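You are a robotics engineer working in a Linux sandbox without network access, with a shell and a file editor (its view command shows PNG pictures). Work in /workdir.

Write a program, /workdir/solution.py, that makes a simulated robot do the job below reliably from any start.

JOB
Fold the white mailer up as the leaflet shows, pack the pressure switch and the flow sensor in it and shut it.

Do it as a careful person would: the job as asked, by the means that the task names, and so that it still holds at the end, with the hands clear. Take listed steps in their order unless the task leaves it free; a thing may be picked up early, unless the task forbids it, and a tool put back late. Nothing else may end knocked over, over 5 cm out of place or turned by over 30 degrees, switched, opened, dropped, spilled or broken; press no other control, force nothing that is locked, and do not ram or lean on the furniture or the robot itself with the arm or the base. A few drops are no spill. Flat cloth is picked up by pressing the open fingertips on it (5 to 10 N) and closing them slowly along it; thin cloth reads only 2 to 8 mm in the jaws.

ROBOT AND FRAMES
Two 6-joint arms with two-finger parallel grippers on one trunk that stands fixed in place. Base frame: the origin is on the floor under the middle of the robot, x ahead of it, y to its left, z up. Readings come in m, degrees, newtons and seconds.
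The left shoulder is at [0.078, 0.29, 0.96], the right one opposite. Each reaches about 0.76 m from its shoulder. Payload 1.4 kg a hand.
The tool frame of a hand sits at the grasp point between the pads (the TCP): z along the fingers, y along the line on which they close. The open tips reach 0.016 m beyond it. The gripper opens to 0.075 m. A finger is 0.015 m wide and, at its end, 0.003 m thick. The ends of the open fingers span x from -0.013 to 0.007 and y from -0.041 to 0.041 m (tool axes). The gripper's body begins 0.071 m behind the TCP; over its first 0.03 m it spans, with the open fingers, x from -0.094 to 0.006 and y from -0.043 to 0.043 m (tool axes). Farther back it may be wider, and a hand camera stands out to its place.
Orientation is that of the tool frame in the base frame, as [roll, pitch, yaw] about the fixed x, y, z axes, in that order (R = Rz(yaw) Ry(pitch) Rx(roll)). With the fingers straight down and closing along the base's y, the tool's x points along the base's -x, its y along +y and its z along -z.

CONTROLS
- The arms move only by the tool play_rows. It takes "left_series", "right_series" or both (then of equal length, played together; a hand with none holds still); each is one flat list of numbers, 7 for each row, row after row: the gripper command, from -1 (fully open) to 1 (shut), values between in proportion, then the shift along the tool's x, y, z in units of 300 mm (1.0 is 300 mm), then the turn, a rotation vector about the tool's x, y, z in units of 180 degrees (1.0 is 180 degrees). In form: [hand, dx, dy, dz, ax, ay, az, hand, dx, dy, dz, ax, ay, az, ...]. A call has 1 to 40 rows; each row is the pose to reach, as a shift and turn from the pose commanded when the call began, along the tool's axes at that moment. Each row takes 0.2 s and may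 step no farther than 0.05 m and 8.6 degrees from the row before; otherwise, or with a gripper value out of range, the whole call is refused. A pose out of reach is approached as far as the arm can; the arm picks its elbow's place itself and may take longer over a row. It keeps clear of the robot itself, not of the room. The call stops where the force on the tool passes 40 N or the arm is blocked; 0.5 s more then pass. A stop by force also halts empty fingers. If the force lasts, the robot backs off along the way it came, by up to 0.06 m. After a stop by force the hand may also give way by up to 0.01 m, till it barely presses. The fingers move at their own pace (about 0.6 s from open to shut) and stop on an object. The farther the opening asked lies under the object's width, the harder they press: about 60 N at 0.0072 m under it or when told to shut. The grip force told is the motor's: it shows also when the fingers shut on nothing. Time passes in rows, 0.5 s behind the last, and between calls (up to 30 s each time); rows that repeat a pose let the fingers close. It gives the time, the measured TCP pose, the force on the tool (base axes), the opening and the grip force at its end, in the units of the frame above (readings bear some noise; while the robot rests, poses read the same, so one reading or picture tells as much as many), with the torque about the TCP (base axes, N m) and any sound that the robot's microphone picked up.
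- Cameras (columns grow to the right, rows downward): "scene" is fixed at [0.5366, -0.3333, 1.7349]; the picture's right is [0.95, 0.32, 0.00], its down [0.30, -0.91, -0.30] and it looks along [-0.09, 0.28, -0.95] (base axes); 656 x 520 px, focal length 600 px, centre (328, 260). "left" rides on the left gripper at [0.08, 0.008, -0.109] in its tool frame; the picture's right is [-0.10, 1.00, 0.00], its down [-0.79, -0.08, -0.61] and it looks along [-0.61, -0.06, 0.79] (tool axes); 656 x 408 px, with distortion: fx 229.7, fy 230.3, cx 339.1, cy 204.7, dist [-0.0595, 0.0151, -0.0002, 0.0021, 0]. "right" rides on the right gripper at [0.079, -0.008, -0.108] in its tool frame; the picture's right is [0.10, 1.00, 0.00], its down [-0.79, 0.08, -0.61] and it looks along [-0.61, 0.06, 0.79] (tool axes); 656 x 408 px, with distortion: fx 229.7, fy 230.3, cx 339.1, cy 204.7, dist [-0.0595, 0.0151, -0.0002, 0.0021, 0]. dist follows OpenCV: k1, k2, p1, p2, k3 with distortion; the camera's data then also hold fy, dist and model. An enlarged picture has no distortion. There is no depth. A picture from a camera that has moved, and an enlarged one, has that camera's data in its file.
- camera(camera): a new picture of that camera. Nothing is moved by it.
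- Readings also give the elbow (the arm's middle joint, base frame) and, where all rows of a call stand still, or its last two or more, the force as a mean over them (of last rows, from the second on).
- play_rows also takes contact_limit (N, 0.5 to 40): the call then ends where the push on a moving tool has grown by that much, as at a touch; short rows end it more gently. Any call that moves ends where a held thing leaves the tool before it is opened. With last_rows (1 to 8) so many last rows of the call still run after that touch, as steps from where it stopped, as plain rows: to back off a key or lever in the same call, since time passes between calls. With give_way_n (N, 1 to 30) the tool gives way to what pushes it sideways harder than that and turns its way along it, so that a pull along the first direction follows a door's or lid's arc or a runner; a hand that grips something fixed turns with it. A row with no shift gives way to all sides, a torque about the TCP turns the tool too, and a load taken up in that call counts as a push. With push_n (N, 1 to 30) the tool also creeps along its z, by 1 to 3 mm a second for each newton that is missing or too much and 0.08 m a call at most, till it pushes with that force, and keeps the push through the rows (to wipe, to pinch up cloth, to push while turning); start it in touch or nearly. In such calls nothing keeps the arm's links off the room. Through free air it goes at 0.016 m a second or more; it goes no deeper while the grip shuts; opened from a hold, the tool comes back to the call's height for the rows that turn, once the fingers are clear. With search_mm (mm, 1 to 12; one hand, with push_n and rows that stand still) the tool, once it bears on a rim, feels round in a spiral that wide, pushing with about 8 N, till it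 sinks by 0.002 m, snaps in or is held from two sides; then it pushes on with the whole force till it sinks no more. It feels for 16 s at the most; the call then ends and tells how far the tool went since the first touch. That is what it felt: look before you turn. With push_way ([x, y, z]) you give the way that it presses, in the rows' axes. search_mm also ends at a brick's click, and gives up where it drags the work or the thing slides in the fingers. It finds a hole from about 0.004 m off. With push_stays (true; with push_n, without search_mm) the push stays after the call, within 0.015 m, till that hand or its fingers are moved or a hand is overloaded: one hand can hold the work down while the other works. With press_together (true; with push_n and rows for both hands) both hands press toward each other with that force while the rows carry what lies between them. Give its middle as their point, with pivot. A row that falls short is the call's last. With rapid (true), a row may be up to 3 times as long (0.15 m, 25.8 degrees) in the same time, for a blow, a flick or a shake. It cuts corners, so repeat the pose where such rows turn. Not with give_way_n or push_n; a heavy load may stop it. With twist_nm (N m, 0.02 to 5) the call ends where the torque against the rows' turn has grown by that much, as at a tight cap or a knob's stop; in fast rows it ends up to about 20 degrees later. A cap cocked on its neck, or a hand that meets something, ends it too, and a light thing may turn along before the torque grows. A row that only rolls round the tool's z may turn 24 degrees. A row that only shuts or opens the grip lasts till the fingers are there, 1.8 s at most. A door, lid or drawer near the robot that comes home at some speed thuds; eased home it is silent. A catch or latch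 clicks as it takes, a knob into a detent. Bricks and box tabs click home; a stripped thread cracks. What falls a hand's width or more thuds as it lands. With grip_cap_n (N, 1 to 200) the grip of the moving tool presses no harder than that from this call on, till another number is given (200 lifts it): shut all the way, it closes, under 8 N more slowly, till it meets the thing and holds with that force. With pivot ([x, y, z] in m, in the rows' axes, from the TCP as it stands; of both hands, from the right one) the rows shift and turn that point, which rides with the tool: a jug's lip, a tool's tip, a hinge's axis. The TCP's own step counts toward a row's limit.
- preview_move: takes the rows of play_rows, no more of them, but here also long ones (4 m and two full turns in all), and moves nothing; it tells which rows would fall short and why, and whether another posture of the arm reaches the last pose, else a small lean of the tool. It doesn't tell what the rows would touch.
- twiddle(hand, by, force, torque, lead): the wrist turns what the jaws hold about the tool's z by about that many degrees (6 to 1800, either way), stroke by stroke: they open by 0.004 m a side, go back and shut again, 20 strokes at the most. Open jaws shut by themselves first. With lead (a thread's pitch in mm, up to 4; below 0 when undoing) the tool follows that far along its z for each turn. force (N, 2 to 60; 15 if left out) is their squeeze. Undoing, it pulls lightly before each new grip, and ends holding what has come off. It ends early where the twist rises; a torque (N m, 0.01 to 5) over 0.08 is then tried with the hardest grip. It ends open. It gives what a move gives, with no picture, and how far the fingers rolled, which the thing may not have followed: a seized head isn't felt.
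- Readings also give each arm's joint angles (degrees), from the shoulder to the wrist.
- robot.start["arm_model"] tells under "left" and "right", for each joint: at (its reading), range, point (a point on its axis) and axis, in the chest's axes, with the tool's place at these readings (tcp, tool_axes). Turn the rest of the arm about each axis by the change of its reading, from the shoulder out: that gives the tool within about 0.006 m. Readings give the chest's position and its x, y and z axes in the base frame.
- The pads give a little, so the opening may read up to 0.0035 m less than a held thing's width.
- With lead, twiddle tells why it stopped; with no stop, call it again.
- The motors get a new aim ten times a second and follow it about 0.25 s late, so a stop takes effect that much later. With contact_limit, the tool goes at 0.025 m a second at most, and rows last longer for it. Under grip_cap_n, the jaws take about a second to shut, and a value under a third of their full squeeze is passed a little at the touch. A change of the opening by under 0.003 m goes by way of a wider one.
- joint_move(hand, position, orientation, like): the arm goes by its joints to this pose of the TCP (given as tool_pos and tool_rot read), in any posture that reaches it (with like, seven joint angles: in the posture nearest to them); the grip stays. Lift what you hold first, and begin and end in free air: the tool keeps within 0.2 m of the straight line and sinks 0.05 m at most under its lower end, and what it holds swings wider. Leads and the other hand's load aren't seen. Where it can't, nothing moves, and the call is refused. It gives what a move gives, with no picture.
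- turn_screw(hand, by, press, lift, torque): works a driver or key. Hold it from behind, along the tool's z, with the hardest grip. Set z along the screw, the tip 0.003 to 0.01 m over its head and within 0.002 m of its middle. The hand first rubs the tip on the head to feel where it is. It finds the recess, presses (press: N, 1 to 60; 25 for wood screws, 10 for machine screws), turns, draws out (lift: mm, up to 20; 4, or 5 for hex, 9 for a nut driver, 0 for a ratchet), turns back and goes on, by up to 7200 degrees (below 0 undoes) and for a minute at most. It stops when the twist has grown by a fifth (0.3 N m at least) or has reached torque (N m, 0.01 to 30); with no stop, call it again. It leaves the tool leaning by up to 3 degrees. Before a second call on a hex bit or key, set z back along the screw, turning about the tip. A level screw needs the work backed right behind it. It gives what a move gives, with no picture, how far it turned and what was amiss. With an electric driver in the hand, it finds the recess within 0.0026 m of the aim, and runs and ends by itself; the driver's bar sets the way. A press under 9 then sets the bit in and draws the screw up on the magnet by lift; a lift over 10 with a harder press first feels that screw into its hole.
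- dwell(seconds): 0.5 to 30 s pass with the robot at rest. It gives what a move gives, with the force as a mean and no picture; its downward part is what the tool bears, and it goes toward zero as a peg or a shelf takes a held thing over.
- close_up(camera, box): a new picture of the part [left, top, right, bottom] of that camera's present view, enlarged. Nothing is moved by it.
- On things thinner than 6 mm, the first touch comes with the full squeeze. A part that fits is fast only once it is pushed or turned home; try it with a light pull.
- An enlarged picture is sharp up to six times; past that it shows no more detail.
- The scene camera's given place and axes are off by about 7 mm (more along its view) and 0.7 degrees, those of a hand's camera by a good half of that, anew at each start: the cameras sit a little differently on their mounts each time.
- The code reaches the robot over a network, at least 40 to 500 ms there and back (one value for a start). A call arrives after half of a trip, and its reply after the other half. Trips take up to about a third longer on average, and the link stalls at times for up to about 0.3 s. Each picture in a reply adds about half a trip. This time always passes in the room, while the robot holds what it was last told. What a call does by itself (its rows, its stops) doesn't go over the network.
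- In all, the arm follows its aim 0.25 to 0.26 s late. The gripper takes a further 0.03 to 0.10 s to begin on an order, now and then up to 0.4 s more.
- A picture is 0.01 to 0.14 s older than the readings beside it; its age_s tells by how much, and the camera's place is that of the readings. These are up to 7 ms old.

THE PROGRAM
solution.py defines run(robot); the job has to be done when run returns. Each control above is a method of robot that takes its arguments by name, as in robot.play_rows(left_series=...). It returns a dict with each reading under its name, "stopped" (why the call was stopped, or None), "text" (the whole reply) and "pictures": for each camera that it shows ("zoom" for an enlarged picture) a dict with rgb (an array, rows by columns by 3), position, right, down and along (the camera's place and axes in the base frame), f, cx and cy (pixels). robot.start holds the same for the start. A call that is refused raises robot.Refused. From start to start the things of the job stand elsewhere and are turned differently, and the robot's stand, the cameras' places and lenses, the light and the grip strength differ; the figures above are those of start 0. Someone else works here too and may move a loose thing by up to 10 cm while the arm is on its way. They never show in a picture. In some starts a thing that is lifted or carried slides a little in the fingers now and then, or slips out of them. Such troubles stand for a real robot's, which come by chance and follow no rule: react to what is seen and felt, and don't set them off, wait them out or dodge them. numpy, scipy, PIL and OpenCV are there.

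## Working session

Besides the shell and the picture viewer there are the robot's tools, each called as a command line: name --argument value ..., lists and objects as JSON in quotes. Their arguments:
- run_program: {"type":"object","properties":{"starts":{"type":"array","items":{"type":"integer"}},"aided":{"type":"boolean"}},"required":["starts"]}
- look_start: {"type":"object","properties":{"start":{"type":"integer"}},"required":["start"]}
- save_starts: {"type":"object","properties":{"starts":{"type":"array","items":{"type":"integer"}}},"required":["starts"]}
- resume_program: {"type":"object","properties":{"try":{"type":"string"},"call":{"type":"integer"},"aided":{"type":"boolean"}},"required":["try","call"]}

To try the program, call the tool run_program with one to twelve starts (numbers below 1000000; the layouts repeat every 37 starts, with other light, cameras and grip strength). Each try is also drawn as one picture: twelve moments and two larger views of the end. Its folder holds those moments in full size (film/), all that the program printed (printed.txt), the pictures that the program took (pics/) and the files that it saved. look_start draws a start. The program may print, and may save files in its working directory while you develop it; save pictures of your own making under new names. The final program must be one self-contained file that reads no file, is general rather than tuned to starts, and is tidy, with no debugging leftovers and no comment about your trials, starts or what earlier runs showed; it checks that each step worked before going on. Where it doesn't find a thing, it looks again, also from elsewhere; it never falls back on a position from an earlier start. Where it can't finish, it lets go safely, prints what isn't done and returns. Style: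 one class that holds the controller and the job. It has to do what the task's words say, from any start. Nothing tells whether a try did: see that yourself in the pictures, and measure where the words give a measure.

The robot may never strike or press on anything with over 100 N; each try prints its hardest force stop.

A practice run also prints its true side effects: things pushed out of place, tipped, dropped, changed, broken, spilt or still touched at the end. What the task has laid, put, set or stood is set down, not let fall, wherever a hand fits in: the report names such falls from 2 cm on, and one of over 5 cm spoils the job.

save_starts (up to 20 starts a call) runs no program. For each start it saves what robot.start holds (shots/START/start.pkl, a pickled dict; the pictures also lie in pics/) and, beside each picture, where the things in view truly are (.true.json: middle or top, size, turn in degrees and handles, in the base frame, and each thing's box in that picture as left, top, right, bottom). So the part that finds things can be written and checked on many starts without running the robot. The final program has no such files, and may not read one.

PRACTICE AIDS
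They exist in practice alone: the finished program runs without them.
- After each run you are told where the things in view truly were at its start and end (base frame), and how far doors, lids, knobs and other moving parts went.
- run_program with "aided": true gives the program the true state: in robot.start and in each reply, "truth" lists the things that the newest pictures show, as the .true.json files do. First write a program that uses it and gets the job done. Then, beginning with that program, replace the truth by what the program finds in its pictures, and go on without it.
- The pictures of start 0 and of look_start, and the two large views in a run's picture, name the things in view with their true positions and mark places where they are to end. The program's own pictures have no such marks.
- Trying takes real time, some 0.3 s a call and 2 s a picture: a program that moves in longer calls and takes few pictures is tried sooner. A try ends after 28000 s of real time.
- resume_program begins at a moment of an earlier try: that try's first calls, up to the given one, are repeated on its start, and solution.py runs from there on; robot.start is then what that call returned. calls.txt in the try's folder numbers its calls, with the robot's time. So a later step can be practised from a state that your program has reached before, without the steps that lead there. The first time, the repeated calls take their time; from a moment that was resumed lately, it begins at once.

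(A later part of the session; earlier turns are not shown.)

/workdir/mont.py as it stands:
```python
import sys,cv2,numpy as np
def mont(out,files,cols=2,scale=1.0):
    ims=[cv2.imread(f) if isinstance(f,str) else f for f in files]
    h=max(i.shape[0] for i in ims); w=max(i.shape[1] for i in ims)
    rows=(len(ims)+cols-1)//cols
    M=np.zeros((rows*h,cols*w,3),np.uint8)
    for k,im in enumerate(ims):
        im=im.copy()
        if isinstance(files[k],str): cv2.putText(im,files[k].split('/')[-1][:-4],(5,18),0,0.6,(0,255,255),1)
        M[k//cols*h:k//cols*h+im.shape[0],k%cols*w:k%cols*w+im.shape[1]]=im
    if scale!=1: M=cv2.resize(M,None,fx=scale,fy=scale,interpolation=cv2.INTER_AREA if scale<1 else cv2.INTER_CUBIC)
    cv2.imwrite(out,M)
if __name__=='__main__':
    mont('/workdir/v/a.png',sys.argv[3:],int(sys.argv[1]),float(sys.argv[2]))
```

```bash
cd /workdir && cat src/c_find.py; cat src/b_vis.py
```

```text
# ---------------------------------------------------------------- finding things

Block = namedtuple("Block", "frame size misfit")
DIRECTIONS = 16


def sweep(view, outline, places, yaws, slack, bonus=None):
    """Tries an outline at every place and yaw; gives the best (merit, x, y, yaw) for each yaw, the best first.

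    outline(yaw) gives points on its edges, and points a little way along them with the bright side to the left.
    """
    slope = np.dstack(np.gradient(view.tone)[::-1])
    strength = np.clip((norm(slope, axis=2) - 0.008) / 0.015, 0, 1)
    heading = atan(slope[..., 1], slope[..., 0]) + 90
    reach = int(slack * view.lens[0] / norm(view.pose[:3, 3] - places.mean(0)) + 0.5)
    disc = cv2.getStructuringElement(cv2.MORPH_ELLIPSE, (2 * reach + 1,) * 2)
    maps = np.array([cv2.blur(cv2.dilate(strength * (np.abs(wrap(heading - k * 360 / DIRECTIONS)) < 22), disc), (reach | 1,) * 2)
                     for k in range(DIRECTIONS)])
    maps = np.pad(maps - maps.mean(0) - 0.15, ((0, 0), (1, 1), (1, 1)))
    best = []
    for yaw in yaws:
        at, onward = (pixels(view, points + places[:, None]) for points in outline(yaw))
        way = np.round(atan(*np.moveaxis((onward - at)[..., ::-1], -1, 0)) * DIRECTIONS / 360).astype(int) % DIRECTIONS
        column, row = np.moveaxis(np.clip(at + 1.5, 0, np.array(maps.shape[:0:-1]) - 1).astype(int), -1, 0)
        merit = maps[way, row, column].sum(1) + (bonus(places, yaw) if bonus else 0)
        best.append((merit.max(), *places[merit.argmax(), :2], yaw))
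    return sorted(best, reverse=True)


def grid(centre, reach, step):
    steps = np.arange(-reach, reach + 1, step)
    return np.array([(centre[0] + x, centre[1] + y, 0) for x in steps for y in steps if np.hypot(x, y) <= reach])


def find_mailer(view, shape, spread, reach, swing=180):
    """Seeks the mailer within reach of where the shape has it, and turned by up to swing."""
    centre = floor_frame(shape)[:3, 3]

    def outline(yaw):
        turned = {**shape, "yaw": yaw}
        edges, frames = visible_edges(view._replace(balls=view.balls[:0], lens=(30, 30, *view.lens[2:])), turned), panel_frames(turned)
        chosen = np.flatnonzero(edges.polarity >= 0)[::len(edges.panel) // 100 + 1]
        points = on_panels(frames, edges.panel, edges.flat)[chosen] - centre
        bright_left = np.sign(edges.across[:, 1] * edges.along[:, 0] - edges.across[:, 0] * edges.along[:, 1])
        return points, points + (edges.run * bright_left[:, None])[chosen]

    guesses = sweep(view, outline, grid(centre, reach, 12), shape["yaw"] + np.arange(-swing, swing, 6), 8)[:6]
    return max((fit([view], {**shape, "x": x, "y": y, "yaw": yaw}, {**spread, "x": 8, "y": 8, "yaw": 4}) for _, x, y, yaw in guesses),
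               key=lambda sight: sight.count * sight.agreement)


def fit_blank(shot):
    """The place of the flat blank whose edges are marked in a shot."""
    seen, flat = (points[:, 0] + 1j * points[:, 1] for points in (ground(shot.view, shot.pixel, CARD), shot.flat))
    yaw = np.angle(np.vdot(flat - flat.mean(), seen - seen.mean()))
    middle = seen.mean() - flat.mean() * np.exp(1j * yaw)
    return {"x": middle.real, "y": middle.imag, "yaw": wrap(np.degrees(yaw) + 45) - 45}


SHEET_CORNERS = np.array([(-210, 0, 2), (210, 0, 2), (210, 150, 262), (-210, 150, 262)], float)


def find_leaflet(view, mailer):
    """The block that the leaflet on its stand takes up, if the view shows it."""
    sides = list(zip(SHEET_CORNERS, np.roll(SHEET_CORNERS, -1, 0), (30, 16, 10, 16)))
    points = np.vstack([np.linspace(a, b, count + 2)[1:-1] for a, b, count in sides])
    onward = points + np.vstack([np.tile(unit(b - a), (count, 1)) for a, b, count in sides])
    paper = cv2.morphologyEx(view.tone, cv2.MORPH_CLOSE, np.ones((7, 7)))
    bright = paper > np.percentile(paper, 93) - 0.3
    printed = cv2.dilate(np.float32(bright & (paper > view.tone + 0.14)), np.ones((int(view.lens[0] / 25),) * 2)) * bright - 0.6
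    sheet = np.linspace(*np.linspace(SHEET_CORNERS[:2], SHEET_CORNERS[:1:-1], 7)[1:-1].swapaxes(0, 1), 10)[1:-1].reshape(-1, 3)

    def outline(yaw):
        return carry(turn(Z, yaw), points), carry(turn(Z, yaw), onward)

    def print_inside(places, yaw):
        return sample(printed, pixels(view, carry(turn(Z, yaw), sheet) + places[:, None]), 0).sum(1)

    places = grid(mailer, 520, 16)
    places = places[(places[:, 0] > mailer[0] - 50) & (norm(places[:, :2] - mailer, axis=1) > 130)]
    merit, *place = max(sweep(view, outline, grid((x, y), 30, 5), yaw + np.arange(-6, 7, 1.5), 4, print_inside)[0]
                        for _, x, y, yaw in sweep(view, outline, places, range(-180, 1, 5), 12, print_inside)[:6])
    return Block(lying(*place) @ turn(X, 60) @ pose((0, 151, -100)), (420, 302, 100), 0) if merit > 0.35 * len(points) else None


SWITCH, SENSOR, TRAY, LEAFLET = "pressure switch", "flow sensor", "tray", "leaflet"
ITEMS = (SWITCH, SENSOR)
BLOCKS = {SWITCH: (54, 30.5, 20.5), SENSOR: (48, 27, 19.5), TRAY: (190, 125, 10)}
CORNERS = np.array(list(itertools.product((-0.5, 0.5), (-0.5, 0.5), (0, 1))))
COMPASS = np.column_stack([cos(np.arange(0, 360, 10)), sin(np.arange(0, 360, 10))])


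def patches(view, thing):
    """Outlines of the patches that have a thing's colour."""
    rgb = cv2.GaussianBlur(view.rgb.astype(np.float32), (0, 0), 0.8) + 8
    red, green, blue = np.moveaxis(rgb, -1, 0)
    switch = np.zeros(red.shape, np.uint8)
    if thing == SWITCH:
        masks = [(red > 1.3 * green) & (red > 1.4 * blue) & (green > 0.95 * blue)]
    elif thing == TRAY:
        masks = [(blue > 1.65 * red) & (blue > 1.25 * green)]
    else:
        for outline in patches(view, SWITCH):
            cv2.fillConvexPoly(switch, outline, 1)
        masks = [(rgb.max(-1) < share * np.percentile(blue, 70)) & (switch == 0) for share in (0.25, 0.31, 0.37, 0.44, 0.55)]
    masks = [cv2.morphologyEx(np.uint8(mask), cv2.MORPH_CLOSE, np.ones((5, 5))) for mask in masks]
    outlines = [cv2.convexHull(c)[:, 0] for mask in masks for c in cv2.findContours(mask, cv2.RETR_EXTERNAL, cv2.CHAIN_APPROX_SIMPLE)[0]]
    return [outline for outline in outlines if cv2.contourArea(outline) > 60 and not switch.T[tuple((outline.min(0) + outline.max(0)) // 2)]]


def ground(view, at, height):
    """The points at that height which show at these pixels."""
    fx, fy, cx, cy, *distortion = view.lens
    rays = cv2.undistortPoints(np.float64(at)[:, None], np.array([[fx, 0, cx], [0, fy, cy], [0, 0, 1.]]), np.float64(distortion))[:, 0]
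    rays = np.column_stack([rays, np.ones(len(rays))]) @ view.pose[:3, :3].T
    return view.pose[:3, 3] + rays * (height - view.pose[2, 3]) / np.minimum(rays[:, 2:], -1e-3)


def find_block(view, thing, near, reach, foot=3.0):
    """The block of a thing's size, lying on its back or side at about that height, that fits a patch of its colour best."""
    length, width, height = BLOCKS[thing]
    found, heaviness = [], 4 if thing == TRAY else 0.5
    for outline in patches(view, thing):
        middle = ground(view, (outline.min(0) + outline.max(0))[None] / 2, foot + height / 2)[0]
        scale = norm(middle - view.pose[:3, 3]) / view.lens[0]
        likely = norm(middle[:2] - near[:2]) < reach and 0.8 * width < scale * np.ptp(outline, axis=0).max() < 2.5 * length
        if not likely or (thing == SENSOR and not in_sight(view, middle[None])[0]):  # Parts of the arms are as black as the sensor.
            continue
        support = (outline @ COMPASS.T).max(0) + 0.5
        for size in [(length, width, height)] + [(length, height, width)] * (thing != TRAY):
            def frame(place):
                return pose((foot + place[3]) * Z) @ lying(*place[:3])

            def gaps(place):
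                return np.r_[scale * ((pixels(view, carry(frame(place), CORNERS * size)) @ COMPASS.T).max(0) - support), [heaviness * place[3]] * 4]

            best = min((least_squares(gaps, (*middle[:2], yaw, 0), loss="soft_l1", max_nfev=15) for yaw in range(0, 180, 45)), key=lambda r: r.cost)
            found.append(Block(frame(best.x), size, np.abs(best.fun).mean() + 0.9 * (size[1] != width)))
    return min((block for block in found if block.misfit < 1.5 + length / 40), key=lambda block: block.misfit, default=None)


# ---------------------------------------------------------------- seeing the mailer

View = namedtuple("View", "rgb tone lens pose balls")
Edges = namedtuple("Edges", "panel flat run pixel across along polarity")
Sight = namedtuple("Sight", "shape views agreement count doubt information")


def camera_pose(picture):
    axes = np.column_stack([picture[key] for key in ("right", "down", "along")])
    return pose(1e3 * np.array(picture["position"]) - BENCH * Z, Rotation.from_matrix(axes).as_matrix())


def make_view(picture, camera, balls):
    """A picture with its camera's true pose and the balls (x, y, z, radius) of the arms that may hide things in it."""
    rgb = np.asarray(picture["rgb"], np.uint8)
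    tone = np.log(cv2.GaussianBlur(cv2.cvtColor(rgb.astype(np.float32), cv2.COLOR_RGB2GRAY), (0, 0), 0.8) + 20)
    lens = (picture["f"], picture.get("fy", picture["f"]), picture["cx"] - 0.5, picture["cy"] - 0.5, *picture.get("dist", [0] * 5))
    return View(rgb, tone, lens, camera, balls)


def pixels(view, points):
    """Where points show in a view; what is behind the camera falls far outside the picture."""
    fx, fy, cx, cy, k1, k2, p1, p2, k3 = view.lens
    local = carry(inv(view.pose), points)
    x, y = np.moveaxis(np.clip(local[..., :2] / np.maximum(local[..., 2:], 1), -3, 3), -1, 0)
    r = x * x + y * y
    gain = 1 + r * (k1 + r * (k2 + r * k3))
    seen = np.stack([fx * (x * gain + 2 * p1 * x * y + p2 * (r + 2 * x * x)) + cx,
                     fy * (y * gain + 2 * p2 * x * y + p1 * (r + 2 * y * y)) + cy], -1)
    return np.where(((local[..., 2] > 15) & (r < 5))[..., None], seen, -1e4)


def sample(image, at, outside=np.nan):
    return cv2.remap(image, at.astype(np.float32), None, cv2.INTER_LINEAR, borderValue=[outside] * 3)


def in_sight(view, points):
    """Which points lie in the picture and are not hidden by an arm."""
    at = pixels(view, points)
    rays, balls = points - view.pose[:3, 3], view.balls[:, :3] - view.pose[:3, 3]
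    depth = unit(rays) @ balls.T
    hidden = ((balls ** 2).sum(1) - depth ** 2 < (1.15 * view.balls[:, 3]) ** 2) & (depth > 0) & (depth < norm(rays, axis=-1)[..., None])
    return (at > 4).all(-1) & (at < np.array(view.tone.shape[::-1]) - 5).all(-1) & ~hidden.any(-1)


def visible_edges(view, shape):
    """The mailer's edges as a view would show them. Polarity: 1 if it darkens across the edge, -1 if it brightens, else 0."""
    frames, eye = panel_frames(shape), view.pose[:3, 3]
    middle, outward = on_panels(frames, RIM_PANEL, RIM), on_panels(frames, RIM_PANEL, RIM_OUTWARD, 0)
    face = frames[RIM_PANEL, :3, 2]
    along, ray = np.cross(face, outward), unit(eye - middle)
    face = face * np.sign((face * ray).sum(1, keepdims=True))
    aside = unit(np.cross(along, ray))
    aside *= np.sign((aside * outward).sum(1, keepdims=True))
    cut_width = -CARD * (face * aside).sum(1) * view.lens[0] / norm(eye - middle, axis=1)
    onward = on_panels(frames, RIM_BEYOND, RIM_OUTWARD, 0)
    bisector = unit(onward - outward)
    crease = np.where((onward * aside).sum(1, keepdims=True) < 0, aside, 1.2 * bisector * np.sign((bisector * ray).sum(1, keepdims=True)))
    is_cut = RIM_BEYOND < 0
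    kinds = ((is_cut, face, 1 * ((cut_width > 0.7) | (middle[:, 2] < 12) & (face[:, 2] > 0.9))),
             (is_cut & (cut_width > 2.5) & (middle[:, 2] > 12), -face, -1 * is_cut),
             (~is_cut & ((onward * outward).sum(1) < 0.85), crease, 0 * is_cut))
    index = np.concatenate([np.flatnonzero(chosen) for chosen, _, _ in kinds])
    points = middle[index] + CARD / 2 * np.concatenate([offset[chosen] for chosen, offset, _ in kinds])
    polarity = np.concatenate([signs[chosen] for chosen, _, signs in kinds])

    back = inv(frames)
    near, far = carry(back, points + 2 * ray[index]), carry(back, eye)[:, None]
    numbers, covered = np.arange(len(NAMES))[:, None], False
    for level in (0, CARD):
        share = (level - near[..., 2]) / (far[..., 2] - near[..., 2] + 1e-9)
        covered = covered | (share > 0) & (share < 1) & (panel_at(near + share[..., None] * (far - near)) == numbers)
    covered &= (numbers != RIM_PANEL[index]) & (numbers != RIM_BEYOND[index])
    keep = in_sight(view, points) & ~covered.any(0) & (np.abs((along * ray).sum(1))[index] < 0.95)
    index, points = index[keep], points[keep]
    at = pixels(view, points)
    step = pixels(view, points + along[index]) - at
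    across = unit(step[:, ::-1] * (1, -1))
    across *= np.sign((across * (pixels(view, points + aside[index]) - at)).sum(1, keepdims=True))
    return Edges(RIM_PANEL[index], on_panels(back, RIM_PANEL[index], points), along[index], at, across, step, polarity[keep])


def edge_peaks(view, edges, offsets):
    """For each edge and each offset across it (evenly spaced, in pixels): how clearly the picture has such an edge there."""
    if not len(edges.panel):
        return np.zeros((0, len(offsets)), np.float32)
    line = edges.pixel[:, None] + offsets[:, None] * edges.across[:, None]
    tone = np.mean([sample(view.tone, line + k * edges.along[:, None]) for k in (-2, -1, 0, 1, 2)], 0)
    fall = -np.nan_to_num(np.gradient(tone, offsets[1] - offsets[0], axis=1))
    fall = np.where(edges.polarity[:, None] == 0, np.abs(fall), fall * edges.polarity[:, None])
    before, after = np.roll(fall, 1, 1), np.roll(fall, -1, 1)
    strength = np.clip((fall - 0.005) / 0.015, 0, 1) * (0.7 + np.minimum(3 * fall, 0.3)) * (fall >= before) * (fall > after)
    shift = strength * np.clip(0.5 * (after - before) / np.maximum(2 * fall - before - after, 1e-9), -0.5, 0.5)
    return (strength - np.abs(shift) + np.roll(np.maximum(shift, 0), 1, 1) + np.roll(np.maximum(-shift, 0), -1, 1)).astype(np.float32)


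def matches(views, shape, slack=2.0):
    """For every edge that the views would show of a shape: how well they bear it out (0 to 1), and its panel."""
    edges = [visible_edges(view, shape) for view in views]
    offsets = np.arange(-slack - 1, slack + 1.1, 0.5)
    found = np.concatenate([edge_peaks(view, e, offsets)[:, 2:-2].sum(1) for view, e in zip(views, edges)])
    return np.minimum(found, 1), np.concatenate([e.panel for e in edges])


def best_change(peaks, offsets, slopes, so_far, tries, blurs, creases):
    """The unknowns (in units of their spread) that bring most edges onto peaks, sought from many tries."""
    rows, unknowns = np.arange(len(slopes)), slopes.shape[1]
    products = (slopes[:, :, None] * slopes[:, None, :]).reshape(-1, unknowns ** 2)
    step, shifted, scan = offsets[1] - offsets[0], slopes @ so_far, np.linspace(-2.5, 2.5, 21)

    def cells(at):
        return np.clip((at - offsets[0]) / step + 0.5, 0, len(offsets) - 1).astype(int)

    for blur in blurs:
        mass, moment = (gaussian_filter1d(p, blur / step, axis=1, mode="constant") * 2.5 * blur / step for p in (peaks, peaks * offsets))
        gain = 0.2 * np.log1p(np.minimum(mass, 1) / 0.25)
        for crease in creases:
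            own = np.flatnonzero(np.abs(slopes[:, crease]) > 0.3)
            moves = scan * blur / blurs[0]
            at = (tries @ slopes[own].T - shifted[own])[:, None] + np.outer(moves, slopes[own, crease])
            tries[:, crease] += moves[(gain[own, cells(at)].sum(-1) - 0.5 * (tries[:, crease, None] + moves) ** 2).argmax(1)]
        for _ in range(4):
            at = cells(tries @ slopes.T - shifted)
            near = mass[rows, at]
            weight = 0.2 / (near + 0.25) / blur ** 2
            information = ((weight * near) @ products).reshape(-1, unknowns, unknowns) + np.eye(unknowns)
            tries = np.linalg.solve(information, ((weight * (moment[rows, at] + near * shifted)) @ slopes)[..., None])[..., 0]
        merit = gain[rows, cells(tries @ slopes.T - shifted)].sum(1) - 0.5 * (tries ** 2).sum(1)
        order = np.argsort(-merit)[:len(tries) // 2 + 1]
        tries, information = np.vstack([tries[order], so_far]), information[order]
    return tries[0], information[0]


def fit(views, shape, spread):
    """Moves and bends a shape, within the spread given for each unknown, till its edges lie on those in the views.

    The first view's camera is taken as it is; the others may shift and turn a little.
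    """
    keys, shape, views = list(spread), dict(shape), list(views)
    play = np.array([2, 2, 2, 0.4, 0.4, 0.4])
    so_far = np.zeros(len(keys) + 6 * (len(views) - 1))
    is_place = np.pad([key in PLACE for key in keys], (0, len(so_far) - len(keys)))
    chance = np.random.default_rng(0)

    def swayed(view, six):
        centre = floor_frame(shape)
        return view._replace(pose=centre @ nudge(six * play) @ inv(centre) @ view.pose)

    for count, offsets, blurs in ((200, np.arange(-110., 111), (6, 3, 1.5)), (300, np.arange(-90., 91), (3, 2, 1.4, 1)),
                                  (0, np.arange(-6, 6.1, 0.5), (1.2, 0.7))):
        moved = [panel_frames({**shape, key: shape.get(key, 0) + 0.01 * spread[key]}) for key in keys]
        peaks, slopes = [], []
        for number, view in enumerate(views):
            edges = visible_edges(view, shape)
            points = on_panels(panel_frames(shape), edges.panel, edges.flat)
            shifted = [pixels(view, on_panels(frames, edges.panel, edges.flat)) for frames in moved]
            shifted += [pixels(swayed(view, 0.01 * six), points) if other == number else edges.pixel
                        for other in range(1, len(views)) for six in np.eye(6)]
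            slopes.append(100 * ((np.array(shifted) - edges.pixel) * edges.across).sum(-1).T)
            peaks.append(edge_peaks(view, edges, offsets))
        tries = np.vstack([so_far, is_place * (0.7 * so_far + chance.normal(size=(count, len(so_far))) * chance.uniform(0.3, 1.3, (count, 1)))])
        creases = [keys.index(name) for name in NAMES if name in keys and count]
        best, information = best_change(np.vstack(peaks), offsets, np.vstack(slopes), so_far, tries, blurs, creases)
        change, so_far = best - so_far, best
        shape.update({key: shape.get(key, 0) + spread[key] * c for key, c in zip(keys, change)})
        views[1:] = [swayed(view, six) for view, six in zip(views[1:], change[len(keys):].reshape(-1, 6))]
    scale = np.array(list(spread.values()))
    covariance = inv(information)[:len(keys), :len(keys)] * np.outer(scale, scale)
    found = matches(views, shape)[0]
    return Sight(shape, views, found.sum() / (len(found) + 10), found.sum(), dict(zip(keys, np.sqrt(np.diag(covariance)))), inv(covariance))


def play_of(shape):
    """How far each crease may stand off the angle that a shape has for it."""
    play = {name: 5 for name in NAMES if abs(shape.get(name, 0)) > 8}
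    if "back" in play:
        play["lid"] = 4
    for side in HANDS:
        if shape.get(("inner", side), 0) > 70:
            play.update({"front": 3, "back": 3, ("outer", side): 1.5, ("top", side): 3, ("inner", side): 3})
            play = {name: degrees for name, degrees in play.items() if name not in (("front ear", side), ("back ear", side))}
    return play
```

```bash
cd /workdir && cat dev/wrap.py; cat dev/tools.py; cat build.py; cat o.sh b.sh; ls runs | tail -30
```

```text
# ---- development wrapper
import pickle,base64,zlib,sys,time,traceback
def run(robot):
    out=open('out.txt','w'); say=lambda *a:print(*a,file=out,flush=True)
    TRUE={'front':'front wall','back':'back wall','lid':'lid','tuck':'tuck flap'}
    for s,n in HANDS.items(): TRUE.update({('front ear',s):n+' front ear',('back ear',s):n+' back ear',('outer',s):n+' outer wall',('top',s):n+' wall top',('inner',s):n+' inner wall',('wing',s):n+' lid wing'})
    short=lambda k:k if isinstance(k,str) else {'front ear':'fe','back ear':'be','outer':'out','inner':'in'}.get(k[0],k[0])+'LR'[k[1]>0]
    D=dict(n=0,ang={},said={},W=None,box=None,items={}); marks={}; looks=[]; states=pickle.loads(zlib.decompress(base64.b64decode(STATES)))
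    class Spy:
        Refused=robot.Refused; start=robot.start
        def __getattr__(s,name):
            def call(**k):
                r=getattr(robot,name)(**k); r.get('time_s',0)>robot.start['time_s']+1000 and sys.exit(); D['n']+=1; th={t['name']:t for t in r.get('truth') or []}
                D['ang'].update({k:th['white mailer '+n]['now'] for k,n in TRUE.items() if 'white mailer '+n in th})
                if th: D['fresh']={k for k,n in TRUE.items() if 'white mailer '+n in th}
                if 'white mailer' in th: D['box']=th['white mailer']
                D['items'].update({k:th[k] for k in ITEMS if k in th})
                for k in ITEMS:
                    if k in th:
                        c=np.array(th[k]['centre'])*1e3; o=D.setdefault('was',{}).setdefault(k,c)
                        if norm(c-o)>5 and max(c[2],o[2])<765: say('   MOVED',D['n'],k[:4],(c-o).round())
                        if norm(c-o)>5: D['was'][k]=c
                for k in r:
                    if ('reach' in k and 'every' not in k) or 'heard' in k or (k=='stopped' and r[k]): say('   !',D['n'],k[:12],str(r[k])[:60])
                return r
            return call
    p=MailerPacker(Spy()); first=0
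    if states:
        key=lambda r:np.r_[r['left_tool_pos'],r['right_tool_pos'],r['time_s']/100]
        first,st,D,scene=min(states,key=lambda s:norm(key(s[1]['reading'])-key(robot.start))); st.pop('reading')
        p.__dict__.update(st); p.moves={k:Move(*v) for k,v in p.moves.items()}; p.things={k:Block(*v) for k,v in p.things.items()}; p.last_pick=p.last_pick and [Move(*m) for m in p.last_pick]
        Spy.start={'pictures':{'scene':dict(scene,rgb=np.zeros((520,656,3),'u1'))}}
    def truebox():
        m=D['box']
        if m is None: return None
        B=lying(m['centre'][0]*1e3,m['centre'][1]*1e3,m['yaw'])
        if D['W'] is None: D['W']=p.frame@inv(B)
        return D['W']@B
    def status(sides=()):
        t=''; B=truebox(); f=sys._getframe(2)
        while f.f_code.co_name in('perform','begin','look','travel','park','<listcomp>','w'): f=f.f_back
        for s in sides:
            e=carry(inv(p.frame),p.hand(s)[:3,3]); c=carry(inv(p.frame),p.moves[s].hand[:3,3]); t+=' %s(%.0f %.0f %.0f)%+.0f%+.0f%+.0f o%.1f F%.0f'%('LR'[s>0],*c,*(e-c),p.opening(s),norm(p.reading[HANDS[s]+'_ft_force']))+(' ^%.1f'%p.lift[s])*bool(p.lift[s])
        if B is not None:
            E=inv(p.frame)@B; k=(round(E[0,3]),round(E[1,3]),round(yaw_of(E)),round(D['box']['tilt']))
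            if k!=D.get('k'): t+=' box%s'%(k,)
            D['k']=k
        for k,v in D['ang'].items():
            if abs(v-D['said'].get(k,0))>=2: t+=f' {short(k)}={v:.0f}'; D['said'][k]=v
        t+=''.join(f' {k}?' for k in ('front','back') if k not in D.get('fresh',[k]))
        return f"{D['n']} {f.f_code.co_name}:"+t
    def spy(name,after):
        real=getattr(p,name)
        def w(*a,**k):
            r=real(*a,**k); after(r,*a,**k); mark(None); return r
        setattr(p,name,w)
    spy('perform',lambda r,act,*a,**k:say(status(sorted({m.side for b in act if not isinstance(b,(dict,float)) for m in moves_of(b)}))))
    spy('station',lambda r,*a,**k:say('   station %.0f,%.0f,%.0f %.1f from %.0f,%.0f,%.0f'%(*r[0][:3],r[1],*p.place)))
    spy('calibrate',lambda r,shots:(len(shots)%8==1 or not r) and say('   cal' if r else '   REJECTED',len(shots),*[p.faults[s][[3,4,5,14]].round(1) for s in HANDS]))
    real=p.make_out; realfit=fit; last={}
    def spyfit(*a):
        last['s']=realfit(*a); last['n']=last.get('n',0)+1; return last['s']
    globals()['fit']=spyfit
    def w(views,doubt,unsure):
        L=dict(n=D['n'],views=[(cv2.imencode('.png',v.rgb)[1],)+tuple(v)[2:] for v in views],before=dict(p.shape),doubt=doubt,unsure=unsure); looks.append(L); last['n']=0
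        try: return real(views,doubt,unsure)
        finally:
            B=truebox(); L['after']=dict(p.shape)
            if B is not None: L['true']=dict(D['ang'],x=B[0,3],y=B[1,3],yaw=yaw_of(B))
            t=status()
            if 'slide' not in t or last['n']>2: say(t,'LOOK %.2f/%.0f%s'%(last['s'].agreement,last['s'].count,'*'*(last['n']>2)),*[f"{short(k)}~{p.shape.get(k,0):.0f}"+(f"({D['ang'][k]:.0f})" if k in D.get('fresh',()) else '') for k in NAMES if (k[0] not in('top','inner') or k in unsure) and not ('ear' in k[0] and p.shape.get(('inner',k[1]),0)>70) and abs(p.shape.get(k,0)-D['ang'].get(k,L['before'].get(k,0)))>3.5])
    spy('look',lambda *a,**k:0)
    p.make_out=w; p.say=say; p.D=D
    steps=p.steps()
    def mark(i):
        st={k:v for k,v in p.__dict__.items() if not callable(v) and k not in('robot','D')}
        st.update(reading={k:v for k,v in p.reading.items() if k not in('pictures','truth')},moves={k:tuple(v) for k,v in p.moves.items()},things={k:tuple(v) for k,v in p.things.items()},last_pick=p.last_pick and [tuple(m) for m in p.last_pick])
        b=pickle.dumps((i or 0,st,D,{k:v for k,v in Spy.start['pictures']['scene'].items() if k!='rgb'}))
        if i is None: marks[f"c{D['n']}"]=b
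        else: marks.setdefault(i,b)
    snags=[]
    def wrapped(i,words,step,c):
        def w():
            mark(i); say(f"== {i} {words} t={p.reading['time_s']:.0f} cpu={time.process_time():.0f}")
            try: step()
            except Exception as e:
                say(status(HANDS),'SNAG',(str if isinstance(e,Snag) else repr)(e)[:70],[f.name for f in traceback.extract_tb(e.__traceback__) if f.name not in('w','require')]); snags.append(e)
                if len(snags)>SNAGS: raise SystemExit
                raise
            mark(i+1)
        return words,w,c
    p.steps=lambda:[wrapped(i,*s) for i,s in enumerate(steps)][first:LAST+1]
    try: exec(SNIP,{**globals(),'p':p,'say':say}) if SNIP else p.do_job()
    except Snag as e: say(status(HANDS),'SNAG',e)
    except SystemExit: pass
    except Exception: say(traceback.format_exc()[-500:])
    finally: say(f"== end t={p.reading['time_s']:.0f} cpu={time.process_time():.0f}"); pickle.dump(marks,open('marks.pkl','wb')); pickle.dump(looks,open('looks.pkl','wb'))
import glob,json,pickle,sys,time,os
os.environ["OMP_NUM_THREADS"]=os.environ["OPENBLAS_NUM_THREADS"]="1"
open('/tmp/all.py','w').write(''.join(open(f).read() for f in sorted(glob.glob('/workdir/src/*.py')))); exec(compile(open('/tmp/all.py').read(),'/tmp/all.py','exec'))
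np.set_printoptions(precision=1,suppress=True,linewidth=220)
sys.path.insert(0,'/workdir')
from mont import mont
TRUE={'front':'front wall','back':'back wall','lid':'lid','tuck':'tuck flap'}
for _s,_n in HANDS.items(): TRUE.update({('front ear',_s):_n+' front ear',('back ear',_s):_n+' back ear',('outer',_s):_n+' outer wall',('top',_s):_n+' wall top',('inner',_s):_n+' inner wall',('wing',_s):_n+' lid wing'})
def short(k): return k if isinstance(k,str) else {'front ear':'fe','back ear':'be','outer':'out','inner':'in'}.get(k[0],k[0])+'LR'[k[1]>0]
def fmt(d,p=0): return ' '.join(f'{short(k)}={v:.{p}f}' for k,v in d.items())
def load(f):
    p=json.load(open(f[:-3]+'json')); p['rgb']=cv2.imread(f)[:,:,::-1].copy(); return p
def read_pose(r,s): return pose(1e3*np.array(r[HANDS[s]+'_tool_pos'])-BENCH*Z,Rotation.from_euler('xyz',r[HANDS[s]+'_tool_rot'],degrees=True).as_matrix())@pose(TIP*Z)
def arm_balls(r,faults):
    return np.vstack([np.c_[hull(s,solve(s,true_hand(s,solve(s,read_pose(r,s)),faults[s])),r[HANDS[s]+'_opening']*1e3),BALL_RADII] for s in HANDS])
def draw(view,shape,k=1,balls=False):
    im=cv2.resize(view.rgb[:,:,::-1],None,fx=k,fy=k); e=visible_edges(view,shape); m=matches([view],shape)[0]
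    for p,a in zip(e.pixel,m): cv2.circle(im,tuple((((p+.5)*k-.5)*16).astype(int)),16,(0,255,0) if a>.4 else (0,0,255),-1,16,4)
    if balls:
        for b in view.balls:
            d=b[:3]-view.pose[:3,3]; A=aim(b[:3],d,np.array([.3,.5,.7])); t=np.arange(0,360,20); P=pixels(view,carry(A,np.c_[cos(t),sin(t),0*t]*b[3]))
            if P.min()>-5e3: cv2.polylines(im,[(P*k).astype('i4')],True,(255,200,0),1)
    return im
def world(s):
    """a packer with the true layout of start s"""
    L=pickle.load(open('/workdir/v/layouts.pkl','rb'))[s]; F,T,cam=pickle.load(open(f'/workdir/v/leaf{s}.pkl','rb'))
    if s==22: F=lying(500,380,-47)
    if s==17: T=lying(472,-98,46)
    p=MailerPacker.__new__(MailerPacker); p.faults={k:np.zeros(15) for k in HANDS}; p.L=L
    p.things={'leaflet':Block(F@turn(X,60)@pose((0,151,-100)),(420,302,100),0),TRAY:Block(T@pose(-3*Z),(190,125,14),0)}
    for k in(SWITCH,SENSOR):
        if k.split()[1] in L: p.things[k]=Block(pose(4*Z)@lying(*L[k.split()[1]]),BLOCKS[k],0)
    p.shape=dict(zip(PLACE,L['mailer']))
    p.bench=ConvexHull(np.vstack([card_points(p.shape),carry(F,SHEET_CORNERS),carry(T,CORNERS*BLOCKS[TRAY])])[:,:2]).equations
    return p
def study(act,starts=range(37),S=None):
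    S=STATIONS if S is None else S; o=[]
    for s in starts:
        G,m,c=world(s).leeway(act,S); o.append(f'{s}:{m.max():.1f}/{(m>1).sum()}@'+','.join(f'{v:.0f}' for v in G[c.argmin()]))
    print('  '.join(o),flush=True)
def why(p,act,place,lim=1.5):
    F=lying(*place); A={}; W={}
    def rec(k,v,i):
        if v<W.get(k,(lim,))[0]: W[k]=(round(float(v),1),i)
    sh={}
    for i,b in enumerate(act):
        if isinstance(b,float): F=lying(*(p.place+b*(place-p.place))); continue
        if isinstance(b,dict): sh.update(b); rec('card',p.mailer_room(F[None],sh)[0]/12,i); continue
        for m in moves_of(b):
            q=true_joints(m.side,F@m.hand,p.faults[m.side]); n='LR'[m.side>0]
            for j,v in enumerate(joint_room(q)): rec(f'{n}j{j+1}'+'-+'[int(q[j]>JOINT_RANGE[j].mean())],v/6,i)
            A[m.side]=hull(m.side,solve(m.side,F@m.hand),m.opening)
            for k,B in dict(p.things,trunk=TRUNK).items(): rec(n+k,((block_room(B,A[m.side])-BALL_RADII).min()-4)/10,i)
            rec(n+'table',(A[m.side][FINGERS:,2]-BALL_RADII[FINGERS:]).min()/5,i)
        if len(A)==2: rec('arms',(arms_room(A[-1],A[1])-4)/10,i)
    rec('bench',(p.bench_room(carry(F,PANELS["floor"].outline)).min()+25)/12,0)
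    print(place,W)
def clear(act,shape,name=''):
    """least room of palm/camera balls from the card and bench, and of fingers from the bench"""
    shape=dict(shape); o=[]
    for i,b in enumerate(act):
        if isinstance(b,dict): shape.update(b)
        elif not isinstance(b,float):
            T=cKDTree(card_points(shape))
            for m in moves_of(b):
                B=carry(m.hand,PALM_BALLS[:,:3]); d=T.query(B)[0]-PALM_BALLS[:,3]-1.5; f=FINGER_BALLS[:,:3]+m.opening/2*Y; f=carry(m.hand,np.vstack([f[1:],f[1:]*(1,-1,1)]))
                o.append((d.min(),(B[:,2]-PALM_BALLS[:,3]).min(),(f[:,2]-np.tile(FINGER_BALLS[1:,3],2)).min(),i))
    o=np.array(o); print(name,*[f'{n} {o[:,k].min():.0f}@{o[o[:,k].argmin(),3]:.0f}' for k,n in enumerate(('card','bench','fingers'))])
def state(run,key):
    st=pickle.loads(pickle.load(open(glob.glob('/workdir/runs/'+run+('' if '_' in run else '_*')+'/marks.pkl')[0],'rb'))[key])[1]
    p=MailerPacker.__new__(MailerPacker); p.__dict__.update(st); p.moves={k:Move(*v) for k,v in p.moves.items()}; p.things={k:Block(*v) for k,v in p.things.items()}; return p
def looks(run):
    return pickle.load(open(f'/workdir/runs/{run}/looks.pkl','rb'))
def views_of(L):
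    out=[]
    for v in L['views']:
        rgb=cv2.imdecode(v[0],1); m=make_view(dict(rgb=rgb,f=1,cx=0,cy=0),np.eye(4),None); out.append(View(m[0],m[1],*v[1:]))
    return out
def pic_of(run,call):
    """the picture file taken by a camera/close_up call"""
    calls=[l.split() for l in open(f'/workdir/runs/{run}/calls.txt') if l[0].isdigit()]
    k=sum(c[-1]=='close_up' for c in calls if int(c[0])<=call)
    return sorted(glob.glob(f'/workdir/runs/{run}/pics/*zoom.png'))[k-1]
"""build.py final | build.py LAST SNAGS [STEP run...] | build.py snippet.py run:call..."""
import sys,glob,pickle,base64,zlib
src=''.join(open(f).read() for f in sorted(glob.glob('/workdir/src/*.py'))); a=sys.argv[1:]; S=[]; snip=''
def marks(r): return [(d.split('/')[-1],pickle.load(open(d+'/marks.pkl','rb'))) for d in sorted(glob.glob(f'/workdir/runs/{r}' if '_' in r else f'/workdir/runs/{r}_*'))]
if a[0].endswith('.py'):
    snip=open(a[0]).read(); compile(snip,'snip','exec')
    for r,c in (x.split(':') for x in a[1:]): S.append(pickle.loads(marks(r)[0][1]['c'+c]))
    a=[0,0]
if a[0]!='final':
    for r in a[3:]:
        for d,M in marks(r):
            if int(a[2]) in M: S.append(pickle.loads(M[int(a[2])])); print(d,'call',S[-1][2]['n'],end='; ')
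    src+=open('/workdir/dev/wrap.py').read()+f"SNIP={snip!r}\nLAST={a[0]}\nSNAGS={a[1]}\nSTATES={base64.b64encode(zlib.compress(pickle.dumps(S)))!r}\n"
compile(src,'solution.py','exec'); open('/workdir/solution.py','w').write(src)
for r in "$@"; do for f in /workdir/runs/${r}*/out.txt; do echo "#" $(basename $(dirname $f)); grep -v "  cal" $f; done; done
# brief: snags, stops and the last lines of each try of a run
for f in /workdir/runs/${1}*/out.txt; do echo "#" $(basename $(dirname $f)) $(grep -c SNAG $f) snags, last $(grep '^== [0-9]' $f | tail -1 | cut -c3-24) $(tail -1 $f); grep -B${2:-1} 'SNAG\|Error' $f | grep -v '^--' | cut -c1-230; grep '   ! ' $f | grep -v click | cut -c4-80 | head -4; done
125_start69
126_start59
127_start59
128_start59
129_start59
130_start100
130_start101
130_start79
130_start80
130_start81
130_start82
130_start83
130_start85
130_start87
130_start89
130_start93
130_start97
131_start97
132_start101
132_start103
132_start104
132_start105
132_start107
132_start108
132_start109
132_start84
132_start93
132_start94
132_start97
132_start99
```

```bash
cd /workdir && sed -n '/== 12/,$p' runs/132_start107/out.txt | cut -c1-250; for r in 84 93 103; do echo; echo $r; sed -n '/== 12/,$p' runs/132_start$r/out.txt | cut -c1-220; done
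```

```text
== 12 fold the tuck over t=635 cpu=136
334 approach: box(-2, -1, 0, 0) LOOK 0.87/772
335 take: L(-56 64 109)-0-1+1 o2.0 F4 box(-2, -3, 0, 0)
   station 343,190,-75 1.1 from 514,63,-59
   MOVED 336 pres [-159.  125.    1.]
   MOVED 336 flow [-175.  121.    0.]
336 carry_for: L(-56 64 109)+1+1+0 o2.0 F2 box(1, 1, 1, 0)
339 approach: box(1, -2, 1, 0) LOOK 0.86/506
   MOVED 340 pres [-4.  9.  6.]
   MOVED 340 flow [8. 6. 4.]
340 fold_tuck: L(-56 65 109)-2+6-5 o2.0 F2 R(108 49 181)-0+1-1 o30.3 F2 box(-3, 9, 0, 3) lid=-3 tuck=42
342 fold_tuck: box(2, 0, -1, 3) LOOK 0.78/615
== 13 fold the wings in and shut the lid t=668 cpu=144
   station 330,160,-74 2.2 from 352,197,-75
   MOVED 344 pres [-31. -38.  -2.]
   MOVED 344 flow [-30. -38.  -2.]
344 carry_for: L(-51 57 109)-3+2-4 o2.0 F3 box(0, -7, -1, 2) back=83
347 approach: box(1, -1, 0, 2) front? LOOK 0.79/583
349 fold_wing: L(-51 63 109)-2+2-5 o2.0 F3 R(53 63 93)-1-1+1 o5.8 F3 box(2, -2, -1, 2) wingR=172 tuck=39 front?
350 leave: L(-112 70 151)+2-1+1 o32.1 F3 box(3, -1, -2, 2) front?
   station 395,15,-86 1.8 from 323,159,-75
   MOVED 352 pres [  80. -146.   -4.]
   MOVED 352 flow [  67. -148.   -2.]
352 carry_for: R(53 63 93)+0+0+0 o5.8 F3 box(4, 2, -3, 0)
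355 approach: box(2, 2, 1, 0) front? LOOK 0.83/654
357 fold_wing: L(-53 62 93)+2+2+1 o5.3 F4 R(46 66 93)-1-0+0 o5.8 F2 box(3, 1, 1, 1) wingL=172 front?
   MOVED 358 pres [-7. -2.  0.]
   MOVED 358 flow [-9. -2.  0.]
358 fold_wings: L(-53 24 83)+5-4+3 o5.3 F5 R(53 24 83)-3-4+0 o6.0 F4 box(4, -5, 0, 1) lid=40 front? back?
   MOVED 359 flow [5. 2. 1.]
359 fold_wings: R(125 0 117)-0+2+1 o25.7 F3 box(3, -1, 2, 1) back=91 wingR=103 front?
   station 460,10,-93 1.4 from 395,13,-89
   MOVED 361 pres [70. -1.  0.]
   MOVED 361 flow [64. -4.  1.]
361 carry_for: L(-53 24 83)+2-2+3 o5.1 F5 box(3, -1, 3, 1)
364 approach: box(2, 1, 0, 1) LOOK 0.79/306 front~84(88)
   MOVED 365 pres [18.  9.  2.]
   MOVED 365 flow [23. 10.  0.]
365 shut_lid: L(-53 29 83)-6+12-1 o5.3 F5 R(17 -17 108)-1+3+10 o39.6 F21 box(-8, 21, 5, 2) lid=48 tuck=67
   MOVED 366 pres [10.  9. -3.]
   MOVED 366 flow [14. 10. -2.]
366 shut_lid: L(-53 19 71)-15+19-2 o5.3 F10 R(17 -23 71)-5+1+6 o43.9 F19 box(-18, 35, 9, 0) lid=70 tuck=56
   MOVED 367 pres [-4. 45.  0.]
   MOVED 367 flow [17. 47.  0.]
368 shut_lid: L(-118 4 101)-0-1-3 o18.4 F2 R(112 -23 122)+0+1-1 o58.0 F3 box(-69, 44, 34, 0) lid=52 topL=84 inL=95 wingL=136 tuck=37
   MOVED 370 pres [8. 8. 0.]
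378 inspect: box(3, 3, 179, 0) lid=41 wingL=104 back? LOOK 0.78/742* back~87 lid~89(41) tuck~90(37) wingL~95(104) wingR~92
== end t=807 cpu=174

84
== 12 fold the tuck over t=672 cpu=137
268 approach: box(-3, 1, 0, 0) LOOK 0.87/797
269 take: L(-56 63 109)-2-0+1 o2.0 F3
   station 372,193,-76 1.3 from 446,114,-46
   MOVED 270 pres [-79.  70.   1.]
   MOVED 270 flow [-53.  80.   0.]
270 carry_for: L(-56 63 109)-0+2+1 o2.0 F3 box(2, 3, 1, 0)
273 approach: box(5, 2, -1, 0) LOOK 0.86/522
274 fold_tuck: L(-56 62 109)+3+1+2 o2.0 F3 R(108 43 181)-0+2-2 o30.3 F4 box(1, 1, -1, 2) tuck=57 front?
276 fold_tuck: box(1, 2, -1, 2) front? LOOK 0.80/654
== 13 fold the wings in and shut the lid t=708 cpu=145
279 approach: box(0, -1, 0, 2) front? LOOK 0.85/691
281 fold_wing: L(-58 60 109)+4+1+3 o2.0 F3 R(53 58 94)-2-1+2 o5.8 F5 box(0, -1, 0, 1) lid=-4 tuck=55 wingR=172 front?
282 leave: L(-120 66 152)-0+1+2 o32.0 F2 box(0, 0, -1, 1) tuck=48 front?
   station 440,76,-82 2.1 from 375,196,-76
   MOVED 284 pres [  60. -116.    0.]
   MOVED 284 flow [  68. -116.    0.]
284 carry_for: R(53 58 94)-2-1+0 o5.8 F2 box(-2, 0, -3, 0)
287 approach: box(0, 1, 1, 0) LOOK 0.85/673
289 fold_wing: L(-53 58 94)+0-1-0 o4.8 F3 R(50 61 94)-0-2+1 o5.8 F4 box(3, -2, 1, 0) wingL=172 front?
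   MOVED 290 pres [-5. -4.  0.]
   MOVED 290 flow [-5. -4.  0.]
290 fold_wings: L(-53 24 83)+2-3+0 o4.8 F2 R(53 24 83)-2-3+0 o5.8 F2 box(2, -5, 0, 0) lid=40 front? back?
291 fold_wings: R(125 0 117)+1+2-1 o25.8 F1 box(3, -1, 2, 0) back=91 wingR=103 front?
   station 520,28,-90 2.2 from 440,77,-86
   MOVED 293 pres [ 83. -46.   1.]
   MOVED 293 flow [ 85. -47.   1.]
293 carry_for: L(-53 24 83)-0-2+1 o4.4 F3 box(-1, 1, 3, 1)
296 approach: box(-1, -1, 0, 1) LOOK 0.78/393 tuck~69(48)
297 shut_lid: L(-52 25 83)-1-2-1 o4.4 F2 R(17 -20 109)+2+1+1 o36.4 F6 box(-1, -1, 0, 0) lid=42 tuck=113
298 shut_lid: L(-52 14 68)-2-0-0 o4.4 F5 R(17 -26 66)-0+4+3 o46.6 F3 box(-2, 2, 1, 0) lid=70 tuck=116 back?
   MOVED 299 pres [ 6.  3. -2.]
   MOVED 299 flow [ 4.  4. -1.]
300 shut_lid: L(-116 -3 98)-2-1-1 o18.4 F2 R(112 -29 119)+1+1-0 o58.1 F4 box(-3, 8, 1, 0) lid=94 wingL=103 front? back?
309 inspect: box(-1, -3, 0, 0) back=88 tuck=85 front? back? LOOK 0.87/1039 lid~90 wingL~94(103) wingR~97
== end t=833 cpu=154

93
== 12 fold the tuck over t=810 cpu=162
392 approach: box(-2, 0, 0, 0) LOOK 0.88/697
393 take: L(-56 61 109)-1-0-0 o2.0 F1 box(-3, -1, 0, 0)
   station 360,201,-72 1.1 from 413,142,-47
   MOVED 394 pres [-61.  54.   1.]
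   MOVED 394 flow [-39.  62.   1.]
394 carry_for: L(-56 61 109)+0+1+1 o2.0 F3 box(0, 3, 0, 1)
397 approach: box(2, -1, 0, 0) LOOK 0.87/448
   MOVED 398 flow [6. 0. 4.]
398 fold_tuck: L(-56 60 109)+2+4+1 o2.0 F3 R(108 42 181)-0+1-1 o29.6 F2 box(-1, 4, -1, 2) lid=-4 tuck=52
400 fold_tuck: box(0, 0, -1, 2) LOOK 0.81/639
== 13 fold the wings in and shut the lid t=844 cpu=169
403 approach: box(1, 0, 0, 2) front? LOOK 0.83/588
   MOVED 404 pres [-7.  2.  2.]
405 fold_wing: L(-55 55 109)+3+3+3 o2.0 F3 R(53 57 94)-2-2+2 o5.6 F4 box(0, -2, 0, 2) back=87 tuck=44 wingR=172 front?
406 leave: L(-116 61 152)+1+1+1 o32.0 F3 box(1, 1, -1, 1)
   station 410,28,-86 2.0 from 365,208,-72
   MOVED 407 pres [ 5.  1. -1.]
   MOVED 408 pres [  36. -176.    0.]
   MOVED 408 flow [  51. -178.   -3.]
408 carry_for: R(53 57 94)-2+0-0 o5.6 F2 box(-1, 1, -3, 1)
411 approach: box(-1, 0, 0, 1) front? LOOK 0.80/568
413 fold_wing: L(-53 56 94)+1+0-0 o4.8 F1 R(48 60 94)-0-1-1 o5.6 F0 box(1, -2, 0, 1) wingL=172 front?
   MOVED 414 pres [-5. -6.  0.]
   MOVED 414 flow [-5. -6.  0.]
414 fold_wings: L(-53 24 83)+3-3+0 o4.8 F4 R(53 24 83)-3-3+1 o5.6 F3 box(4, -5, -1, 2) lid=39 front? back?
415 fold_wings: R(125 0 117)+1+2+1 o26.0 F3 box(3, -1, 1, 2) back=91 wingR=103 front?
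   station 425,-39,-100 1.9 from 410,27,-89
   MOVED 416 pres [5. 1. 1.]
   MOVED 417 pres [ 14. -59.  -1.]
   MOVED 417 flow [ 24. -61.  -1.]
417 carry_for: L(-53 24 83)-2+0-1 o4.6 F3 box(-3, 3, 3, 1)
420 approach: box(1, -1, -1, 1) LOOK 0.85/400 tuck~47(44)
421 shut_lid: L(-48 23 83)-3-1-4 o4.8 F1 R(17 -20 109)+3-0+0 o40.0 F5 box(0, -2, -1, 0) lid=42 tuck=106
422 shut_lid: L(-48 13 67)-3+0-3 o4.8 F4 R(17 -26 66)+1+2+1 o46.2 F4 box(0, -1, 0, 0) lid=70 tuck=114 back?
   MOVED 423 pres [21. -1. -2.]
423 shut_lid: L(-113 -4 97)-1-0-0 o18.6 F1 R(112 -29 119)-1+2-0 o57.6 F2 box(-1, 5, 2, 0) lid=93 wingL=103 front? back?
432 inspect: box(-1, -2, 0, 0) tuck=86 back? LOOK 0.88/910 tuck~94(86) wingL~94 wingR~94(103)
== end t=971 cpu=184

103
== 12 fold the tuck over t=686 cpu=152
293 approach: box(-2, 1, 1, 0) LOOK 0.87/807
294 take: L(-56 65 109)-0-2-2 o2.2 F4 box(-3, 1, 0, 0)
   station 370,177,-80 1.3 from 482,38,-51
   MOVED 295 pres [-118.  134.    1.]
   MOVED 295 flow [-90. 139.   1.]
295 carry_for: L(-56 65 109)-0+1-1 o2.2 F3 box(0, 6, 0, 1)
298 approach: box(4, 4, -1, 1) LOOK 0.88/513
299 fold_tuck: L(-56 66 109)+2+8+1 o2.2 F3 R(108 50 181)+0+1+0 o29.7 F3 box(-6, 1, -1, 16) lid=12 tuck=32
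302 fold_tuck: box(-5, -3, 1, 16) LOOK 0.34/284* back~80(85) lid~-1(12)
== 13 fold the wings in and shut the lid t=721 cpu=165
306 approach: box(0, -5, 0, 16) front? LOOK 0.66/556* back~76(85) lid~5(12)
308 fold_wing: L(-51 61 109)+1+7+1 o2.2 F2 R(53 69 92)-2-2+3 o5.6 F3 box(-3, -8, 0, 20) lid=15 wingR=172 front?
309 leave: L(-112 68 151)+2+1+1 o32.0 F3 box(-4, -5, -2, 20) tuck=24 front?
   station 398,27,-88 1.9 from 375,189,-80
311 carry_for: R(53 69 92)-0+1+2 o5.6 F4 box(-6, -2, -4, 18)
315 approach: box(-4, 0, 0, 18) front? LOOK 0.54/446* back~76(85) lid~3(14)
317 fold_wing: L(-53 71 92)+0+1-1 o4.9 F3 R(49 75 92)+1+0-1 o5.6 F3 box(1, -4, 0, 23) lid=18 wingL=172 front?
318 fold_wings: L(-53 24 83)+3-2+3 o4.9 F2 R(53 24 83)-2-2+2 o5.6 F3 box(3, -2, 0, 0) lid=44 front? back?
319 fold_wings: R(125 0 117)-0+1-0 o26.3 F3 box(4, 1, 1, 1) back=89 wingR=103 front?
   station 520,-44,-94 2.4 from 396,29,-92
   MOVED 320 pres [ 5. -1.  1.]
   MOVED 321 pres [123. -70.  -1.]
   MOVED 321 flow [126. -71.   0.]
321 carry_for: L(-53 24 83)+0-1+4 o4.7 F5 box(1, 1, 2, 0)
324 approach: box(1, -2, -1, 0) LOOK 0.79/474 tuck~85(24)
325 shut_lid: L(-51 24 83)+1+1+2 o4.7 F5 R(17 -18 107)+4+2+1 o40.1 F6 box(1, 1, -1, 1) lid=46 tuck=104
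326 shut_lid: L(-51 15 69)+1+1+4 o4.7 F5 R(17 -23 71)+1-0+0 o45.4 F1 box(1, 3, 0, 0) lid=70 tuck=108 back?
   MOVED 327 pres [ 8.  6. -1.]
   MOVED 327 flow [4. 6. 0.]
328 shut_lid: L(-116 -1 99)+0+1-1 o17.6 F2 R(112 -23 122)+1+3-1 o58.0 F3 box(-3, 5, 4, 0) lid=92 wingL=103 front? back?
337 inspect: box(-1, -5, 0, 0) back=91 tuck=88 back? LOOK 0.87/1005 wingL~94
== end t=862 cpu=188
```

```bash
cd /workdir && ls runs/132_start107/pics | tail -40 | tr '\n' ' '; ls runs/132_start107/film; sed -n '358,372p' runs/132_start107/calls.txt; cat mont.py
```

```text
370_right.json 370_right.png 371_zoom.json 371_zoom.png 373_scene.json 373_scene.png 374_zoom.json 374_zoom.png 376_left.json 376_left.png 377_zoom.json 377_zoom.png 381_right.json 381_right.png 382_zoom.json 382_zoom.png 384_right.json 384_right.png 385_zoom.json 385_zoom.png 390_right.json 390_right.png 391_zoom.json 391_zoom.png 399_left.json 399_left.png 400_zoom.json 400_zoom.png 409_right.json 409_right.png 410_zoom.json 410_zoom.png 418_left.json 418_left.png 422_right.json 422_right.png 424_zoom.json 424_zoom.png 425_scene.json 425_scene.png 00_0s.png
01_32s.png
02_75s.png
03_109s.png
04_152s.png
05_213s.png
06_325s.png
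07_471s.png
08_597s.png
09_635s.png
10_762s.png
11_814s.png
358 745.9 s play_rows
359 748.3 s play_rows
360 761.5 s play_rows
361 764.6 s play_rows
362 768.6 s play_rows
363 768.8 s camera
364 769.0 s close_up
365 772.7 s play_rows
366 775.3 s play_rows
367 784.0 s play_rows
368 785.0 s play_rows
369 789.1 s play_rows
370 794.4 s play_rows
371 797.5 s play_rows
372 797.6 s camera
import sys,cv2,numpy as np
def mont(out,files,cols=2,scale=1.0):
    ims=[cv2.imread(f) if isinstance(f,str) else f for f in files]
    h=max(i.shape[0] for i in ims); w=max(i.shape[1] for i in ims)
    rows=(len(ims)+cols-1)//cols
    M=np.zeros((rows*h,cols*w,3),np.uint8)
    for k,im in enumerate(ims):
        im=im.copy()
        if isinstance(files[k],str): cv2.putText(im,files[k].split('/')[-1][:-4],(5,18),0,0.6,(0,255,255),1)
        M[k//cols*h:k//cols*h+im.shape[0],k%cols*w:k%cols*w+im.shape[1]]=im
    if scale!=1: M=cv2.resize(M,None,fx=scale,fy=scale,interpolation=cv2.INTER_AREA if scale<1 else cv2.INTER_CUBIC)
    cv2.imwrite(out,M)
if __name__=='__main__':
    mont('/workdir/v/a.png',sys.argv[3:],int(sys.argv[1]),float(sys.argv[2]))
```

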